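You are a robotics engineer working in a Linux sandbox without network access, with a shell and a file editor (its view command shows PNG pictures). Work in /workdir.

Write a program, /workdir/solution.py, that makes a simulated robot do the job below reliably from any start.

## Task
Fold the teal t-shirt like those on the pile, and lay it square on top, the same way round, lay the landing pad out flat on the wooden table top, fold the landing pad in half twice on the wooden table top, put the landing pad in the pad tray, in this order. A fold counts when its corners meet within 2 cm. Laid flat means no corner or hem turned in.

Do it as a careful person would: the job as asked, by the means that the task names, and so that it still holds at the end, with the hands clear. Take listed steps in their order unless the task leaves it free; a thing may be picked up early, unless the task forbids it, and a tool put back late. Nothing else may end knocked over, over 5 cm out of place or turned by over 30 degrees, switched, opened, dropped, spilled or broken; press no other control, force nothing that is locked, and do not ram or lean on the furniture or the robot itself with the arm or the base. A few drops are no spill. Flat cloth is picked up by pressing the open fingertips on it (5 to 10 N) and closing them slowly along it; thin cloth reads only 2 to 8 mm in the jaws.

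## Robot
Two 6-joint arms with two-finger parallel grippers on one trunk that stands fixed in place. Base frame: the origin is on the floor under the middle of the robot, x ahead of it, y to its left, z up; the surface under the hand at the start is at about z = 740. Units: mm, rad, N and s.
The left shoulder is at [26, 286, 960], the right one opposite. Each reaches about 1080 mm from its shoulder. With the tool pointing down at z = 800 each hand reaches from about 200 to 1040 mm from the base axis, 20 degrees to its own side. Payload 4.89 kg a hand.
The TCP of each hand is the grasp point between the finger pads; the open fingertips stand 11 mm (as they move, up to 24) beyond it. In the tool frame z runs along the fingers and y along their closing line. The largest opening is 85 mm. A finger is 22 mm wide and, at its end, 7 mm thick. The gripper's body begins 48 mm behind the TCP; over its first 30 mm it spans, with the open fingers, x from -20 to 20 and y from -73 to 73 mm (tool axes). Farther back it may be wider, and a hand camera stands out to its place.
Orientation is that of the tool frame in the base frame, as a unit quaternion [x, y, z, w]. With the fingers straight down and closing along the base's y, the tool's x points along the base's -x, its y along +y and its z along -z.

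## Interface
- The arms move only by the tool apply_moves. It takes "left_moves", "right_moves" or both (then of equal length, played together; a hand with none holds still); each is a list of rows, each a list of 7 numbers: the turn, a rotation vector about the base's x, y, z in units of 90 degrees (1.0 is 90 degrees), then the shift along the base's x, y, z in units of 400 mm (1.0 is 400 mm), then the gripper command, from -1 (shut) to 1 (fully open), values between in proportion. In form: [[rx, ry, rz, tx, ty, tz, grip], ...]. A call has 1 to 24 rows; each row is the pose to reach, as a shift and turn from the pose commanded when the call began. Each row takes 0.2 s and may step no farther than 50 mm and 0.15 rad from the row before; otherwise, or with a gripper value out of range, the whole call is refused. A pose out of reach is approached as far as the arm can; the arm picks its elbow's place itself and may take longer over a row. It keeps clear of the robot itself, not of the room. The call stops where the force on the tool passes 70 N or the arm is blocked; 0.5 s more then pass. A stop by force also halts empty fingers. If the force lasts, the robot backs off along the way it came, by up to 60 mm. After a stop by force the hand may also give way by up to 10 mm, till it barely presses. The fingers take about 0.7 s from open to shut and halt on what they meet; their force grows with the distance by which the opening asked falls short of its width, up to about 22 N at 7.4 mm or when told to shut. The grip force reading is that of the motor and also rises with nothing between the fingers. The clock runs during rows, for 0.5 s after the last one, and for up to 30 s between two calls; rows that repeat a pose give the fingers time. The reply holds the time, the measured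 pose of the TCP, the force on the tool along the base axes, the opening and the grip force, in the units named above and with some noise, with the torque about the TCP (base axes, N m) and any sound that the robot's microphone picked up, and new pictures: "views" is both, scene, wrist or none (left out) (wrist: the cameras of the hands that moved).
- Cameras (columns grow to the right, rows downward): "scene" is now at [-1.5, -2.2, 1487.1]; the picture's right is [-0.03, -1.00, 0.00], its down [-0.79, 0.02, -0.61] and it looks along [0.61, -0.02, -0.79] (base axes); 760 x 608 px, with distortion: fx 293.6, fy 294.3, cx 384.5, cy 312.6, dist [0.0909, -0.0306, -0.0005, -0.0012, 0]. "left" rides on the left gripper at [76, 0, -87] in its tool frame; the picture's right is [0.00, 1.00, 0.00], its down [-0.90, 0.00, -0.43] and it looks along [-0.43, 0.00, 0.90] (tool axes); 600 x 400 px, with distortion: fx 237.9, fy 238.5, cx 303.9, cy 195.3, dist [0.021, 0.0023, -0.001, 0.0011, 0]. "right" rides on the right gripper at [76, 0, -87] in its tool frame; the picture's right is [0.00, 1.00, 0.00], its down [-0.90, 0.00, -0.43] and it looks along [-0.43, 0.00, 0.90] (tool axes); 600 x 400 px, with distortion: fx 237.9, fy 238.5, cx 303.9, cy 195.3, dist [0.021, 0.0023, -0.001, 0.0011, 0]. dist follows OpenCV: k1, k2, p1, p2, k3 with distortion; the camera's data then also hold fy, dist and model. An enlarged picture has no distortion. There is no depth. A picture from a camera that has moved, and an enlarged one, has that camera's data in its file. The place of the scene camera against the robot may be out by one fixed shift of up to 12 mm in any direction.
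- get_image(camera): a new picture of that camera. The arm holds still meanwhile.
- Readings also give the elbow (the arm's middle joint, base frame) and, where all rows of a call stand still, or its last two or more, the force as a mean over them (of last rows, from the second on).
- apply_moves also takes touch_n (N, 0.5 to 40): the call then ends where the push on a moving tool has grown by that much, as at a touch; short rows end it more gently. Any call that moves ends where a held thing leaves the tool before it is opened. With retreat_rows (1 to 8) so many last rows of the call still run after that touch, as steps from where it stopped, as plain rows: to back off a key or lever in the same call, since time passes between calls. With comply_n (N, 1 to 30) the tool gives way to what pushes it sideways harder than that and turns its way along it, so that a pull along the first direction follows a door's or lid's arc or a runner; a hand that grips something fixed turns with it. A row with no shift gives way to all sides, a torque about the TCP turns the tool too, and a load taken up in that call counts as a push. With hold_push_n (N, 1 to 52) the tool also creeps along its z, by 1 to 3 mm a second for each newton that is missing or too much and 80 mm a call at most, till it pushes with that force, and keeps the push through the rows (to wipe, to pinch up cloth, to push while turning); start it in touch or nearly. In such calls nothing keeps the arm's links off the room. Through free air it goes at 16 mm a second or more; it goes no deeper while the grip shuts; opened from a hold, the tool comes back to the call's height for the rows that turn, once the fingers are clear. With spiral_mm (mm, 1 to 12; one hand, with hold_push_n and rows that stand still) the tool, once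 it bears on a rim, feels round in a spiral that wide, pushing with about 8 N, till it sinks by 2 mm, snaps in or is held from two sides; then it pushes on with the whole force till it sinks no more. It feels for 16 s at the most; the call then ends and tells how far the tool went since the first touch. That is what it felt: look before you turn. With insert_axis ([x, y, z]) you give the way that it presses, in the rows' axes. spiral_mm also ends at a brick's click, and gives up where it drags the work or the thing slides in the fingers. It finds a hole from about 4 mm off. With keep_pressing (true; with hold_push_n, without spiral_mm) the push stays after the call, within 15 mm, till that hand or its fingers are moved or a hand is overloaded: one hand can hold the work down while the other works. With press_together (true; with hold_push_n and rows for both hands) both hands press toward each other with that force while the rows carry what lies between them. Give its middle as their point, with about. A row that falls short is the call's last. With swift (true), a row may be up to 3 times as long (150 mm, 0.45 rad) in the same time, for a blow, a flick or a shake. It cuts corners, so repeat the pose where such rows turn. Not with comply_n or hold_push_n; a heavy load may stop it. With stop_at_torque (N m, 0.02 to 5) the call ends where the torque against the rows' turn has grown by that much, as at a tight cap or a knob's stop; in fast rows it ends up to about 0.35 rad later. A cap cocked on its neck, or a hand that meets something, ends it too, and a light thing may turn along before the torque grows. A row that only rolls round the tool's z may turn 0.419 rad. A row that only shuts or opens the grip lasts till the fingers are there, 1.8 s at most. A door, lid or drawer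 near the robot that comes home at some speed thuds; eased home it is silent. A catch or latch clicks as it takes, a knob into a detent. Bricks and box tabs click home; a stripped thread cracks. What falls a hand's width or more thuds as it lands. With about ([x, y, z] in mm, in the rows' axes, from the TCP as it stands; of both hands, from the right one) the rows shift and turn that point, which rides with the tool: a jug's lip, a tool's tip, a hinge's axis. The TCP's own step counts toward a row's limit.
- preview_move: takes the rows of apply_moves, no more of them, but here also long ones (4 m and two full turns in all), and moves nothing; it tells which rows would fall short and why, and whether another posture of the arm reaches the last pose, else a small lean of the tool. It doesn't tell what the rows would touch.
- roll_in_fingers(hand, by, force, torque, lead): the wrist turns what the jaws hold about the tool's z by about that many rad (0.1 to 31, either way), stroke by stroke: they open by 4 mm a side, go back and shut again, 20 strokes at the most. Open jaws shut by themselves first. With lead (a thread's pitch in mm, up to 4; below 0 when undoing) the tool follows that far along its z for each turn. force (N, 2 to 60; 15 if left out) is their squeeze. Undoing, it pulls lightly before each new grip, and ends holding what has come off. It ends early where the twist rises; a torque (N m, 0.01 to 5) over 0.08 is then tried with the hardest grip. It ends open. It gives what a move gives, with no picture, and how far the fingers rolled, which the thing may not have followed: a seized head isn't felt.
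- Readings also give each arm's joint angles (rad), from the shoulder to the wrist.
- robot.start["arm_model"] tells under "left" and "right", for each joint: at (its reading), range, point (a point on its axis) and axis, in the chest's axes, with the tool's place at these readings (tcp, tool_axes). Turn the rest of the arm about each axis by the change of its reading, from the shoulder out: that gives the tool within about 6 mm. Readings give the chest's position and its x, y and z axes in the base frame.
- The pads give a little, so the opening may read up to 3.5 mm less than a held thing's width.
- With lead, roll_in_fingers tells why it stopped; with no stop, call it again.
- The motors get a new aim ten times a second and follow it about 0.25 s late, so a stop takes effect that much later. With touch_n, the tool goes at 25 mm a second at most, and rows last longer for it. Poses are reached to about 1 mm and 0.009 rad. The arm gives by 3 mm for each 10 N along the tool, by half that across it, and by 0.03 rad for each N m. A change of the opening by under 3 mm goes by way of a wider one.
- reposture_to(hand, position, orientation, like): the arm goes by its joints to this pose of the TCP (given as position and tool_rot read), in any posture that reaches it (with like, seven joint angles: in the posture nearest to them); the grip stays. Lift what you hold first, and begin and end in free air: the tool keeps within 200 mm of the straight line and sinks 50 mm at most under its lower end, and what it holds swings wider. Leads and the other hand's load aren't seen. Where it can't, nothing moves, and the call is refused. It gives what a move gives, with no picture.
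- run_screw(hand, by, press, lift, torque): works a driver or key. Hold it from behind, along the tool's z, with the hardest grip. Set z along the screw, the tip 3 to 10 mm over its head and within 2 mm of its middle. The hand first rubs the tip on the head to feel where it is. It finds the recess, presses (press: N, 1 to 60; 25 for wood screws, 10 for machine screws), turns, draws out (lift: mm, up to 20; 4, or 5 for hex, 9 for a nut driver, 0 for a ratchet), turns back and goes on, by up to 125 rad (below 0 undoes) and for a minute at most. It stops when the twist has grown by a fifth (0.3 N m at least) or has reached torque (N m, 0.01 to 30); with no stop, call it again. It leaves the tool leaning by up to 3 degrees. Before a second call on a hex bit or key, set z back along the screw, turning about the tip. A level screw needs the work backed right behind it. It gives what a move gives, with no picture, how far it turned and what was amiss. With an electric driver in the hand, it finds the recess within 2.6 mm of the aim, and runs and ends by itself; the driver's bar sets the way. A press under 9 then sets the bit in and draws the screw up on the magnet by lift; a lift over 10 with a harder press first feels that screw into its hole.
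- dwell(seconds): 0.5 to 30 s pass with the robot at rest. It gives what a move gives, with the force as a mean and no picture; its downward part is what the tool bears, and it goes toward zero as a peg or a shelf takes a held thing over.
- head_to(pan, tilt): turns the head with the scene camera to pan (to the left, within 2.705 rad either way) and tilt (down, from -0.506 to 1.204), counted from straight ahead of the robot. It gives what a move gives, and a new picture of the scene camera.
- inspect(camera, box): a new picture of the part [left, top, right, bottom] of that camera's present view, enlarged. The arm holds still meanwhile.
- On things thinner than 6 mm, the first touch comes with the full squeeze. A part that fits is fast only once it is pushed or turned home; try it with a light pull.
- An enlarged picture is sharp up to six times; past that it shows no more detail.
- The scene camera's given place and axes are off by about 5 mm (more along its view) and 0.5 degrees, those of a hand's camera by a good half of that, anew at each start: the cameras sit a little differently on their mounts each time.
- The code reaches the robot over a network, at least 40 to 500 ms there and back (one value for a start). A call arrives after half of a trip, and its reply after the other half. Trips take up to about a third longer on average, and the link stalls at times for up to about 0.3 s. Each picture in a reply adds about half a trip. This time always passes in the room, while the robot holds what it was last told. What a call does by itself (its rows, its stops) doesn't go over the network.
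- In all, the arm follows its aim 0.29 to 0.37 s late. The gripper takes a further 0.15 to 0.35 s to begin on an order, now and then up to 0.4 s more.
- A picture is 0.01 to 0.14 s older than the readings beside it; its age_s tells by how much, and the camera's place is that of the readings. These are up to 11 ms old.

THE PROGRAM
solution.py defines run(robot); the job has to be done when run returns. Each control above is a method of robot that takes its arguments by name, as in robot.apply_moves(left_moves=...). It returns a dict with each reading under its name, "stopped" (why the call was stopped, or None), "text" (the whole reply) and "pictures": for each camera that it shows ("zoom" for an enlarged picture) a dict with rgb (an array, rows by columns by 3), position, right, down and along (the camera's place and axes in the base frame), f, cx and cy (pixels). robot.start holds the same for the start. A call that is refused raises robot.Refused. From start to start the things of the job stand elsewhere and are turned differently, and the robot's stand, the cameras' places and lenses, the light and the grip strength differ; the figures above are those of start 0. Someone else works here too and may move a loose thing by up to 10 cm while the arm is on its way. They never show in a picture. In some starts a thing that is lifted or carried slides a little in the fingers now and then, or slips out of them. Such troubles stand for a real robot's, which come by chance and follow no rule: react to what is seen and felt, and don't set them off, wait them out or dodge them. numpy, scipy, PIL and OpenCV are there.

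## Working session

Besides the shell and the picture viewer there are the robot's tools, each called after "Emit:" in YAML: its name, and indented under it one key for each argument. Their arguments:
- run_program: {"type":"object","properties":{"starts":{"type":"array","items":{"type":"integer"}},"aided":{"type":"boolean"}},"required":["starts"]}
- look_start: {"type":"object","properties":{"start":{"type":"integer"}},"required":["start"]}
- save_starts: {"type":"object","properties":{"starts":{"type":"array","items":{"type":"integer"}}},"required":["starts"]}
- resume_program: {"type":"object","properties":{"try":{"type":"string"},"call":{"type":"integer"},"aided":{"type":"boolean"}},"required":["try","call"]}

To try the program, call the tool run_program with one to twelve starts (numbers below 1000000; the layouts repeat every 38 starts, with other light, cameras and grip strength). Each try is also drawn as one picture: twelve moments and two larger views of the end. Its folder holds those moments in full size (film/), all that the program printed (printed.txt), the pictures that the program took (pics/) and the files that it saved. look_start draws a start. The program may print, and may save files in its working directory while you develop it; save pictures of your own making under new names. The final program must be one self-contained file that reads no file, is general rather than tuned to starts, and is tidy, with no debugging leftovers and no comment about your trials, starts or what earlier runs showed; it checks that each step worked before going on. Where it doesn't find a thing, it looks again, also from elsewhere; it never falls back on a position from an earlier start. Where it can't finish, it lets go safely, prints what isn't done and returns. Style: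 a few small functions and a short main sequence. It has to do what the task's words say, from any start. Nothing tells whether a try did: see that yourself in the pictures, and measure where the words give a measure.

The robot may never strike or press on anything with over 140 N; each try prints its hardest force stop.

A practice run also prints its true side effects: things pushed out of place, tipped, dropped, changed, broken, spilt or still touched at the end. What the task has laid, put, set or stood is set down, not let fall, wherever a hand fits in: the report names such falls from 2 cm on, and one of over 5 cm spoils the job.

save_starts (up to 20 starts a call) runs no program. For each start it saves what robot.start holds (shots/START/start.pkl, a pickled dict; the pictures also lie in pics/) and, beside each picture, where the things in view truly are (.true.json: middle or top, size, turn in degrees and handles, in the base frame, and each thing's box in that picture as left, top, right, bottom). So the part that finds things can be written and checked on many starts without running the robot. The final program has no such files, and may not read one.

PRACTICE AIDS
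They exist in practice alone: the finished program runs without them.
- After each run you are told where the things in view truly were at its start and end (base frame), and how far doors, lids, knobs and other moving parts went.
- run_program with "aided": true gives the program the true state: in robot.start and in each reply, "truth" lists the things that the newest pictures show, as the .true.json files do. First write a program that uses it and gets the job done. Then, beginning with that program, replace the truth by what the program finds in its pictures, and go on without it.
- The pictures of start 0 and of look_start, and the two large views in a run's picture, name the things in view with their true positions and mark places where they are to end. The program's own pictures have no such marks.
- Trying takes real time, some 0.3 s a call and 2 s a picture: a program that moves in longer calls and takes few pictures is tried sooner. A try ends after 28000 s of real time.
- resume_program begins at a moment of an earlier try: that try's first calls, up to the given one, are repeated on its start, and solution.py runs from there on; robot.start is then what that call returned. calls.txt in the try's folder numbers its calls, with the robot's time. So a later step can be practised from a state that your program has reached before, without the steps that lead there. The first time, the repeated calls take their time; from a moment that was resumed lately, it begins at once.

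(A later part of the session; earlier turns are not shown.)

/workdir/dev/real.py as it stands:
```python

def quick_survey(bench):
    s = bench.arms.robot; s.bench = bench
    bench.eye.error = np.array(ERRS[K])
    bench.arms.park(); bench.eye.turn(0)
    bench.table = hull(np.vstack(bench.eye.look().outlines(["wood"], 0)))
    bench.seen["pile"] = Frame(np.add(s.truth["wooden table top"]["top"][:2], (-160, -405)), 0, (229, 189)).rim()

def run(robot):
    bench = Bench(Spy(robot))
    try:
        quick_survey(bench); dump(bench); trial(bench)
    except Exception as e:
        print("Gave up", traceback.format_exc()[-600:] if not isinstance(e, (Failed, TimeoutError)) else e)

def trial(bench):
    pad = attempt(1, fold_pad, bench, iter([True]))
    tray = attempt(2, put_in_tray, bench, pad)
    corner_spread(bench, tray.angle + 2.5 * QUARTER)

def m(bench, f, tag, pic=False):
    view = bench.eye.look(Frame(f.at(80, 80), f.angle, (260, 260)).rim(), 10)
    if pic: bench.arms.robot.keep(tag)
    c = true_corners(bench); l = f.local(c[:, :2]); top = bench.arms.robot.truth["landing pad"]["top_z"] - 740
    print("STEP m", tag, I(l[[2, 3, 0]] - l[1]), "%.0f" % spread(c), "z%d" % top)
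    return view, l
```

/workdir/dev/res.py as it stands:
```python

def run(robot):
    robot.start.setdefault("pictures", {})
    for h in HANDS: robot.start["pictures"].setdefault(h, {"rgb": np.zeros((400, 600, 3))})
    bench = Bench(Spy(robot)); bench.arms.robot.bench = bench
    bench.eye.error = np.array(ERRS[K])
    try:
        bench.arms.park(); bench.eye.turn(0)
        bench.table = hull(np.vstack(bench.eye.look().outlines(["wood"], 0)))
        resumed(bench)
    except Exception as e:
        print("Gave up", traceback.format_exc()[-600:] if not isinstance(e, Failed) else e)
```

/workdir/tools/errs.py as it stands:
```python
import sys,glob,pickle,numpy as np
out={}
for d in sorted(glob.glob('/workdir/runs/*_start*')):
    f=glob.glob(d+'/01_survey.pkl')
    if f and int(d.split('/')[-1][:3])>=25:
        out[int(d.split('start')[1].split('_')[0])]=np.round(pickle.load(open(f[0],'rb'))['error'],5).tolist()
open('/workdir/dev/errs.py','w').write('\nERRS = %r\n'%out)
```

```bash
cd /workdir && ls && cat src/60_fold* && cat dev/x.py && cat tools/rb.sh tools/last.sh tools/build.sh tools/pb.sh
```

```text
__pycache__
dev
my
old
pics
runs
shots
solution.py
src
start0
tools
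# ---------------------------------------------------------------- folding the landing pad

def swing(frame, half, turn):
    """The left hand on its way round the middle of the first fold."""
    height = np.interp(turn, (0, 0.35, 2.6, np.pi), (11, 45, 45, 24))
    lean = np.interp(turn, (0, 0.5), (0.6, -0.5))
    spoke = Frame(frame.at(-75 - 15 * np.sin(turn)), frame.angle + QUARTER - turn)
    return {"left": pose(spoke.at(np.sqrt(half ** 2 - height ** 2)), height, spoke.angle, lean * spoke.axes[1]),
            "right": parked("right")}


def fold_once(bench):
    """Lifts the pad by its middle and lays it down doubled; the left hand keeps hold of its end of the fold."""
    outline = bench.find("pad", 2)
    flat = Frame.fitted(outline, 0)
    left, right = flat.edges(outline, 0)
    bench.take("pad", flat.at(-5, left - 17), flat.at(1, right + 17), turns=(QUARTER, QUARTER))
    laid = bench.lay("pad", Frame((560, -30), -0.7, (PAD_SIDE / 2, PAD_SIDE)), DOUBLED,
                     lambda frame: [swing(frame, 175, turn) for turn in (1, 2, 3)])
    require(bench.arms.holding(HANDS), "the cloth slipped out")
    bench.arms.let_go(26, ["right"])
    bench.arms.go({"right": moved(bench.arms.at("right"), 100 * UP)}, {"right": parked("right")})
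    return laid


def fold_again(bench, laid):
    """Leads the held end of the fold round to the other end, which rolls one half over onto the other.

    Returns the frame at the corners of the resting half, with u toward the new fold.
    """
    half = laid.local(bench.arms.at("left")[:2])[1]
    doubled = bench.eye.look(laid.rim()).outlines(COLOURS["pad"], 3)
    require(doubled, "the pad is not where it was laid")
    stack = Frame(farthest(doubled[0], laid.angle - QUARTER / 2), laid.angle + QUARTER)
    turn = np.pi - 0.05
    bench.arms.go(*(swing(laid, half, part * turn) for part in np.linspace(0, 1, 19)[1:]), pace=20)
    rolled = bench.eye.look(Frame(stack.centre, 0, (160, 160)).rim()).outlines(COLOURS["pad"], 3, 2000)
    require(rolled, "the pad is not where it was laid")
    u, v = stack.local(farthest(rolled[0], stack.angle - 1.5 * QUARTER)) - OVERHANG
    turn += np.clip((u - v) / 2.3 / half, 0, 0.11)
    bench.arms.go(swing(laid, half, turn), swing(laid, half + np.clip(1.6 * (u + v), -19, 0), turn), pace=15)
    bench.arms.let_go(26)
    pack = Frame.fitted(bench.find("pad", 10), laid.angle)
    require(np.abs(pack.size - PAD_SIDE / 2).max() < 28, "the folds came out askew")
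    return stack


def even_corners(bench, stack):
    """Rolls the second fold's loop on under the shut fingers till the top layer no longer overhangs the corners."""
    def overhang():
        return -stack.local(farthest(bench.find("pad", 3), stack.angle - 1.5 * QUARTER))[0]
    over = overhang()
    for height in (13, 12, 10, 9):
        if over < 6:
            break
        start = pose(stack.at(155, 22), height, stack.angle - QUARTER)
        stroke = np.r_[(min(over + 1, 20), -1) @ stack.axes, 0]
        bench.approach("pad", {"left": start})
        bench.arms.go(*({"left": moved(start, part * stroke)} for part in (0, 0, 0.5, 1, 1, 1)),
                      {"left": moved(start, stroke + 50 * UP)}, pace=12)
        over = overhang()
    require(over < MEET, "the corners do not meet")


def fold_pad(bench):
    attempt(3, lay_flat, bench)
    stack = fold_again(bench, attempt(3, fold_once, bench))
    even_corners(bench, stack)
    return stack.angle


def put_in_tray(bench, angle):
    """Scoops the second fold up beside the closed corner and draws the pad over the tray's rim."""
    outline = bench.find("pad", 10)
    pack = Frame.fitted(outline, angle)
    tray = Frame.fitted(bench.find("tray", TRAY_RIM - 15), 0.3)
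    hold = Frame(pack.at(pack.turned(-1).edges(outline, -55)[0] - 34, 55), pack.angle)
    grip = {"left": pose(hold.at(26), 8, hold.angle - QUARTER, opening=56)}
    bench.approach("pad", grip)
    bench.pinch(grip, hold.centre)
    bench.tow("left", hold, Frame(tray.at(82, 45), tray.angle + 0.1), "tray", INTO_TRAY)
    require((np.abs(tray.local(bench.find("pad", 14))) < tray.size / 2 + 5).all(), "the pad is not inside the tray")
    return tray


def corner_spread(bench, angle):
    """How far apart the corners are that lie at this angle from the pad's middle, as the hand's camera sees them."""
    stack = Frame(farthest(bench.find("pad", TRAY_FLOOR + 3), angle), angle)
    bench.arms.go(*({"left": pose(stack.at(-35), height, wrap(angle - np.pi), opening=60)} for height in (140, 80)))
    view = bench.eye.from_hand("left", (200, 70, 410, 228))
    bench.arms.park()
    layers, whole = view.layers(TRAY_FLOOR + 5), view.outlines(COLOURS["pad"], TRAY_FLOOR + 2, 500)
    require(layers and whole, "the pad's corners are not where they were")
    tips = [tip for tip, inward, _ in corners(evenly(whole[0], 0.6)) if inward @ unit(angle) < -0.6 and stack.local(tip)[0] > -30]
    tips.append(farthest(layers[0], angle))
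    return max(np.linalg.norm(a - b) for a in tips for b in tips)



def tread(bench, f, u, v, h, du, dv, dh=0, lean=0, yaw=0, pace=12):
    c = true_corners(bench); l0 = f.local(c[:, :2])
    g = Frame(f.at(*(l0[1] - (8, 2))), f.angle + (l0[1][0] - 8) / 190)
    start = pose(g.at(u, v), h, g.angle - QUARTER + yaw, lean * g.axes[0])
    stroke = np.r_[(du, dv) @ g.axes, dh]
    bench.arms.go({"left": moved(start, 60 * UP)})
    bench.arms.go(*({"left": moved(start, part * stroke)} for part in (0, 0, 0.5, 1, 1, 1)), {"left": moved(start, stroke + 50 * UP)}, pace=pace)
    c = true_corners(bench); l = f.local(c[:, :2])
    print("STEP m", (u, v, h, du, dv, dh, lean, yaw), "moved", I((l - l0)[[1, 2, 3, 0]]), "now", I(l[[2, 3, 0]] - l[1]), "%.0f" % spread(c))
    return l[0][0] - l[1][0] > -14

def resumed(bench):
    c = true_corners(bench)
    f = Frame(Frame(c[1, :2], 0.87).at(-8, -2), 0.87)
    bench.arms.go({"left": pose(f.at(150, 22), 140, f.angle - QUARTER)})
    for t in TREADS:
        if tread(bench, f, *t): break
TREADS = [(150, 22, 18, 15, 6), (150, 22, 16, 15, 6), (145, 22, 14, 15, 8), (135, 22, 12, 15, 8), (125, 22, 10, 15, 8)]
#!/bin/sh
cd /workdir && tools/build.sh dev/spy.py dev/padonly.py dev/errs.py dev/res.py "$@"; date
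#!/bin/sh
cd /workdir && date; d=$(ls -d runs/* | tail -1); echo $d; rm -f $d/*take_doubled.png; grep -E "STEP|Gave|   !|Error" $d/log.txt | cut -c1-200; python3 tools/mont.py my/m.png 4 400 $d/[0-9]*.png
#!/bin/sh
cd /workdir && cat src/*.py "$@" > solution.py && python3 -m py_compile solution.py && wc -l solution.py
#!/bin/sh
cd /workdir && tools/build.sh dev/spy.py dev/padonly.py dev/errs.py dev/real.py "$@"; date
```

```bash
cd /workdir && cat src/00_head* src/10_arms* src/70_job*
```

```text
"""Folds the t-shirt onto the pile; lays the landing pad out, folds it twice and puts it in its tray.

For a fold, two hands pinch the cloth on the fold line, lift it till it hangs, and lay it down again;
only the pad's second fold is rolled over. The folded things are drawn into their places by one hand.
"""
import itertools

import cv2
import numpy as np
from scipy import ndimage
from scipy.optimize import least_squares
from scipy.spatial.transform import Rotation as Rot

HANDS = ("left", "right")
SIDE = {"left": 1, "right": -1}
SHOULDER = {hand: np.array([60.0, 420.0 * side, 960.0]) for hand, side in SIDE.items()}
UP = np.array([0.0, 0.0, 1.0])
QUARTER = np.pi / 2
TABLE = 740.0               # height of the table top
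TIP = 24.0                  # shut fingertips beyond the TCP
REACH = 803.0               # usable stretch from shoulder to wrist
PAD_SIDE = 380.0
BARE_CORNER = 108.0         # from a corner of the pad to its print
PILE_TOP = 42.0
TRAY_RIM = 35.0
TRAY_FLOOR = 4.0
OVERHANG = (-16.0, 5.0)     # where the pad's top corner lies when the inner ones meet
MEET = 20.0                 # corners this close count as meeting


class Failed(Exception):
    """A step did not work out."""


def require(condition, otherwise):
    if not condition:
        raise Failed(otherwise)


# ---------------------------------------------------------------- geometry

def unit(angle):
    return np.array([np.cos(angle), np.sin(angle)])


def heading(v):
    return float(np.arctan2(v[1], v[0]))


def wrap(angle, period=2 * np.pi):
    return (angle + period / 2) % period - period / 2


def area(outline):
    return cv2.contourArea(np.float32(outline))


def hull(outline):
    return cv2.convexHull(np.float32(outline))[:, 0]


def depth(outline, point):
    """How far the point lies inside the outline."""
    return cv2.pointPolygonTest(np.float32(outline), (float(point[0]), float(point[1])), True)


def evenly(outline, step=3.0):
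    ring = np.vstack([outline, outline[:1]])
    way = np.r_[0, np.cumsum(np.linalg.norm(np.diff(ring, axis=0), axis=1))]
    return np.stack([np.interp(np.arange(0, way[-1] + 1e-6, step), way, axis) for axis in ring.T], 1)


class Frame:
    """A rectangle on the table: u runs along its angle, v to the left of that."""

    def __init__(self, centre, angle, size=(0, 0)):
        self.centre, self.angle, self.size = np.array(centre, float), angle, np.array(size, float)
        self.axes = np.array([unit(angle), unit(angle + QUARTER)])

    @classmethod
    def fitted(cls, outline, near):
        """The rectangle that follows an outline's sides, with u the direction closest to `near`."""
        chords = (outline - np.roll(outline, 12, 0)) @ [1, 1j]
        axes = cls((0, 0), near + wrap(np.angle((chords ** 4).sum()) / 4 - near, QUARTER))
        low, high = np.percentile(axes.local(outline), [5, 95], axis=0)
        return cls(axes.at(*(low + high) / 2), axes.angle, high - low)

    def at(self, u, v=0.0):
        return self.centre + (u, v) @ self.axes

    def local(self, points):
        return (points - self.centre) @ self.axes.T

    def turned(self, quarters):
        return Frame(self.centre, self.angle + quarters * QUARTER, np.roll(self.size, quarters))

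    def lengthwise(self):
        """The same rectangle with u along its long side, away from the robot."""
        return self.turned(-1 if self.angle > 0 else 1) if self.size[1] > 1.4 * self.size[0] else self

    def edges(self, outline, u):
        """The v of the outline's left and right edge at u."""
        local = self.local(outline)
        off = np.abs(local[:, 0] - u)
        across = local[off < off.min() + 5, 1]
        return np.array([across.max(), across.min()])

    def rim(self):
        return evenly(self.centre + np.array([(1, 1), (-1, 1), (-1, -1), (1, -1)]) * self.size / 2 @ self.axes, 24)


# ---------------------------------------------------------------- arms

def pose(xy, height, yaw=0.0, lean=(0, 0), opening=0.0):
    """Fingertips at xy and height over the table; the wrist leans toward `lean` (rad)."""
    return np.array([xy[0], xy[1], height, yaw, lean[0], lean[1], opening], float)


def moved(p, by=(0, 0, 0), opening=None):
    return np.r_[p[:3] + by, p[3:6], p[6] if opening is None else opening]


def shortfall(opening):
    """How far open fingertips stay short of shut ones."""
    return 13 * (opening / 85) ** 2.3


def rotation(p):
    return Rot.from_rotvec([-p[5], p[4], 0]) * Rot.from_quat([-np.sin(p[3] / 2), np.cos(p[3] / 2), 0, 0])


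def tcp(p):
    return p[:3] + TABLE * UP - rotation(p).apply(TIP * UP)


def arm_shape(hand, p):
    """The arm's stretch, its pan angle and balls (x, y, z, radius) that cover its links."""
    tx, ty, tz = rotation(p).as_matrix().T
    base = SHOULDER[hand]
    tip = p[:3] + TABLE * UP
    wrist = tip - 266 * tz
    span = max(np.hypot(*(wrist - base)[:2]), 135)
    pan = heading(wrist - base) + SIDE[hand] * np.arcsin(134 / span)
    out, left = np.r_[unit(pan), 0], np.r_[unit(pan + np.pi / 2), 0]
    inward = -SIDE[hand] * left
    link = np.cross(tz, left)
    link /= np.linalg.norm(link)
    knuckle = wrist - 100 * link
    far, high = (knuckle - base) @ out, (knuckle - base)[2]
    stretch = np.hypot(far, high)
    rise = np.arctan2(high, far) + np.arccos(np.clip((stretch ** 2 + 425 ** 2 - 392 ** 2) / (850 * stretch), -1, 1))
    elbow = base + 425 * (np.cos(rise) * out + np.sin(rise) * UP)
    rods = [(base - 120 * UP, base, 70, 3), (base, base + 150 * inward, 90, 3),
            (base + 138 * inward, elbow + 138 * inward, 64, 9), (elbow, elbow + 150 * inward, 98, 3),
            (elbow, knuckle - 127 * inward, 44, 9), (knuckle - 145 * inward, knuckle, 44, 4),
            (knuckle - 20 * link, wrist, 44, 4), (wrist - 20 * tz, tip - 110 * tz, 44, 5),
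            (tip - 90 * tz - 42 * ty, tip - 90 * tz + 42 * ty, 26, 3),
            (tip - 115 * tz + 50 * tx, tip - 115 * tz + 80 * tx, 25, 2), (tip - 50 * tz, tip - 12 * tz, 18, 2)]
    balls = [np.c_[np.linspace(a, b, n), np.full(n, r)] for a, b, r, n in rods]
    return stretch, pan, np.vstack(balls)


def reaching(hand, p):
    """The pose, leaned toward the shoulder as far as it takes to reach it."""
    home = SHOULDER[hand][:2] - p[:2]
    p = p.copy()
    for _ in range(40):
        if arm_shape(hand, p)[0] <= REACH:
            break
        p[4:6] += 0.03 * home / np.linalg.norm(home)
    return p


def arm_gap(step):
    a, b = (arm_shape(h, step[h])[2] for h in HANDS)
    return (np.linalg.norm(a[:, None, :3] - b[None, :, :3], axis=2) - a[:, None, 3] - b[None, :, 3]).min()


def eased(step, gap=15):
    """The step, with the wrists leaned so that the arms reach it and keep apart."""
    for lean in np.arange(0, 0.5, 0.04):
        poses = {h: reaching(h, p + pose((0, 0), 0, 0, (0, SIDE[h] * lean))) for h, p in step.items()}
        if len(poses) < 2 or arm_gap(poses) > gap:
            break
    return poses


def straight(start, end, pace):
    """The rows from one step to another."""
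    change = {h: end[h] - start[h] for h in start}
    n = int(max(max(np.linalg.norm(d[:3]) / pace, np.linalg.norm(d[3:6]) / 0.11) for d in change.values())) + 1
    return [{h: start[h] + change[h] * (i + 1) / n for h in start} for i in range(n)]


def feasible(step):
    """Whether the two arms can take these poses with little leaning, and with none where the jaws are open to pinch."""
    for hand, p in step.items():
        spare = 0 if p[6] else 70 + 0.2 * p[2]
        stretch, pan, balls = arm_shape(hand, p)
        cramped = np.linalg.norm(p[:2] - SHOULDER[hand][:2]) < 308 or stretch < 180 + 45 * np.linalg.norm(p[4:6])
        low = (balls[3:-7] @ (0, 0, 1, -1)).min() < TABLE + 30
        if cramped or low or stretch > REACH + spare or abs(p[3] - pan) > 3:
            return False
    return arm_gap({h: reaching(h, p) for h, p in step.items()}) > 15


def parked(hand, aside=0):
    return pose((560 - aside, 580 + aside if hand == "left" else -680 - aside / 2), 300)


class Arms:
    """Moves the hands through poses, each step given as {hand: pose}."""

    def __init__(self, robot):
        self.robot, self.state, self.laden = robot, robot.start, {}
        self.grip = {h: self.opening(h) if self.opening(h) > 18 else 0.0 for h in HANDS}

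    def opening(self, hand):
        return self.state[hand + "_opening"]

    def at(self, hand):
        rot = Rot.from_quat(self.state[hand + "_tool_rot"])
        back = -rot.apply(UP)
        lean = back[:2] / np.sinc(np.arccos(min(back[2], 1.0)) / np.pi)
        ahead = (Rot.from_rotvec([lean[1], -lean[0], 0]) * rot).apply([-1, 0, 0])
        tip = np.array(self.state[hand + "_position"]) - TIP * back
        pan = -SIDE[hand] * self.state[hand + "_joint angles"][0]
        return pose(tip, tip[2] - TABLE, pan + wrap(heading(ahead) - pan), lean, self.grip[hand])

    def play(self, rows, **options):
        moves = {}
        for h in rows[0]:
            now = self.at(h)
            moves[h + "_moves"] = [np.r_[(rotation(r[h]) * rotation(now).inv()).as_rotvec() / (np.pi / 2),
                                         (tcp(r[h]) - tcp(now)) / 400,
                                         np.clip(r[h][6] / 42.5 - 1, -1, 1)].tolist() for r in rows]
        self.state = self.robot.apply_moves(**moves, **options)
        self.grip.update({h: p[6] for h, p in rows[-1].items()})

    def go(self, *steps, pace=42):
        """Runs through the steps at `pace` mm a row, and goes on if cloth slips from a hand."""
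        rows = [{h: self.at(h) for h in steps[0]}]
        for step in steps:
            way = straight(rows[-1], eased(step), pace)
            if len(step) == 2 and min(map(arm_gap, way)) < 10:
                way = straight(rows[-1], eased(min(way, key=arm_gap), 30), pace)
                way += straight(way[-1], eased(step), pace)
            rows += way
        del rows[0]
        while rows:
            self.play(rows[:24])
            misses = [max(np.linalg.norm((self.at(h) - p)[:6] * np.repeat([1, 150], 3)) for h, p in row.items())
                      for row in rows[:24]]
            if "left the tool" in (self.state["stopped"] or ""):
                return self.go(*rows[np.argmin(misses):], pace=pace + 1)
            require(not self.state["stopped"] and misses[-1] < 16, "an arm was held up")
            rows = rows[24:]

    def park(self, aside=0):
        """Takes the hands out of the head camera's view."""
        self.put_down()
        risen = {h: pose(p, max(p[2], 150), p[3]) for h, p in zip(HANDS, map(self.at, HANDS))}
        if any(np.linalg.norm((risen[h] - parked(h, aside))[:3]) > 10 for h in HANDS):
            self.go(risen, {h: parked(h, aside) for h in HANDS})

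    def holding(self, hands):
        return all(self.opening(h) > 0.8 for h in hands)

    def tension(self):
        """The pull of what is stretched between the hands."""
        pull = np.subtract(self.state["right_wrist_force"], self.state["left_wrist_force"])
        return pull[:2] @ unit(heading(self.at("left") - self.at("right"))) / 2

    def let_go(self, opening, hands=HANDS):
        opened = {h: moved(self.at(h), opening=opening) for h in self.laden if h in hands}
        self.laden = {h: self.at(h) for h in self.laden if h not in hands}
        self.play([opened])
        self.go({h: moved(p, -rotation(p).apply(40 * UP)) for h, p in opened.items()}, pace=15)

    def put_down(self):
        """Takes whatever the hands hold back to where it lay, lowers it till they touch, and lets go."""
        if self.laden:
            self.go({h: np.r_[p[:2], self.at(h)[2], p[3:6], 0] for h, p in self.laden.items()})
            now = {h: self.at(h) for h in self.laden}
            self.play(straight(now, {h: moved(p, min(15 - p[2], 0) * UP) for h, p in now.items()}, 20), touch_n=4)
            self.let_go(50)


# ---------------------------------------------------------------- the job

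def attempt(tries, step, bench, *known, undo=None):
    """Repeats a step till it works; after a failure the hands set down what they hold, and undo what was begun."""
    for go in range(1, tries + 1):
        try:
            if undo and go > 1:
                attempt(3, undo, bench)
            return step(bench, *known)
        except (Failed, bench.arms.robot.Refused) as why:
            print(f"{step.__name__}: {why}")
            bench.arms.put_down()
            require(go < tries, why)


def run(robot):
    bench = Bench(robot)
    to_do = ["fold the t-shirt", "lay it on the pile", "lay out and fold the landing pad", "put it in the tray"]
    try:
        pile = attempt(2, survey, bench)
        strip = attempt(3, fold_sides, bench, pile)
        shirt = attempt(3, fold_across, bench, strip, pile)
        to_do.pop(0)
        attempt(3, stack, bench, shirt)
        to_do.pop(0)
        angle = attempt(3, fold_pad, bench, undo=shake_out)
        to_do.pop(0)
        tray = attempt(3, put_in_tray, bench, angle)
        to_do = ["bring the pad's corners together in the tray"]
        require(attempt(2, corner_spread, bench, tray.angle + 2.5 * QUARTER) < MEET, "the pad's corners have come apart")
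        print("The job is done.")
    except (Failed, robot.Refused) as why:
        print(f"Gave up, as {why}. Not done: {'; '.join(to_do)}.")
```

```bash
cd /workdir && tools/rb.sh dev/x.py
```

```text
1124 solution.py
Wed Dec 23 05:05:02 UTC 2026
```

Emit:
resume_program:
  try: "070_start80"
  call: 70
  aided: true

```text
start 80: the program ran to its end; ended at 184 s after 13 calls; force stops 0; side effects: none; picture: runs/072_start80/film.png
truly, at the start (base frame, mm): teal t-shirt middle [606.0, -300.0, 742.0], its own corners (two of the hem, then the upper outer ends) [[375.0, -133.0, 742.0], [375.0, -466.0, 742.0], [721.0, -552.0, 743.0], [721.0, -47.0, 742.0]], the middle of its top edge [809.0, -300.0, 742.0], 100% lying open; landing pad middle [531.0, 105.0, 741.0], its own corners [[324.0, 289.0, 741.0], [350.0, -92.0, 741.0], [727.0, -72.0, 746.0], [702.0, 308.0, 741.0]], 100% lying open; wooden table top top [705.0, -300.0, 740.0], turned -90.0 degrees; pad tray top [895.0, 173.0, 744.0], turned -64.0 degrees; pad tray middle [895.0, 173.0, 757.0], turned -64.0 degrees; folded teal t-shirt middle [545.0, -704.0, 771.0], turned -89.0 degrees; folded teal t-shirt middle [555.0, -700.0, 750.0], turned -91.0 degrees
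truly, at the end (base frame, mm): teal t-shirt middle [542.0, -933.0, 777.0], its own corners (two of the hem, then the upper outer ends) [[468.0, -911.0, 741.0], [482.0, -1026.0, 742.0], [545.0, -1009.0, 741.0], [555.0, -881.0, 741.0]], the middle of its top edge [567.0, -980.0, 746.0], 18% lying open; landing pad middle [497.0, -136.0, 745.0], its own corners [[499.0, -272.0, 744.0], [509.0, -250.0, 741.0], [502.0, -261.0, 743.0], [507.0, -258.0, 743.0]], 27% lying open; wooden table top top [705.0, -300.0, 740.0], turned -90.0 degrees; pad tray top [895.0, 173.0, 744.0], turned -64.0 degrees; folded teal t-shirt middle [545.0, -704.0, 771.0], turned -89.0 degrees; folded teal t-shirt middle [555.0, -700.0, 750.0], turned -91.0 degrees; pad tray middle [895.0, 173.0, 757.0], turned -64.0 degrees
```

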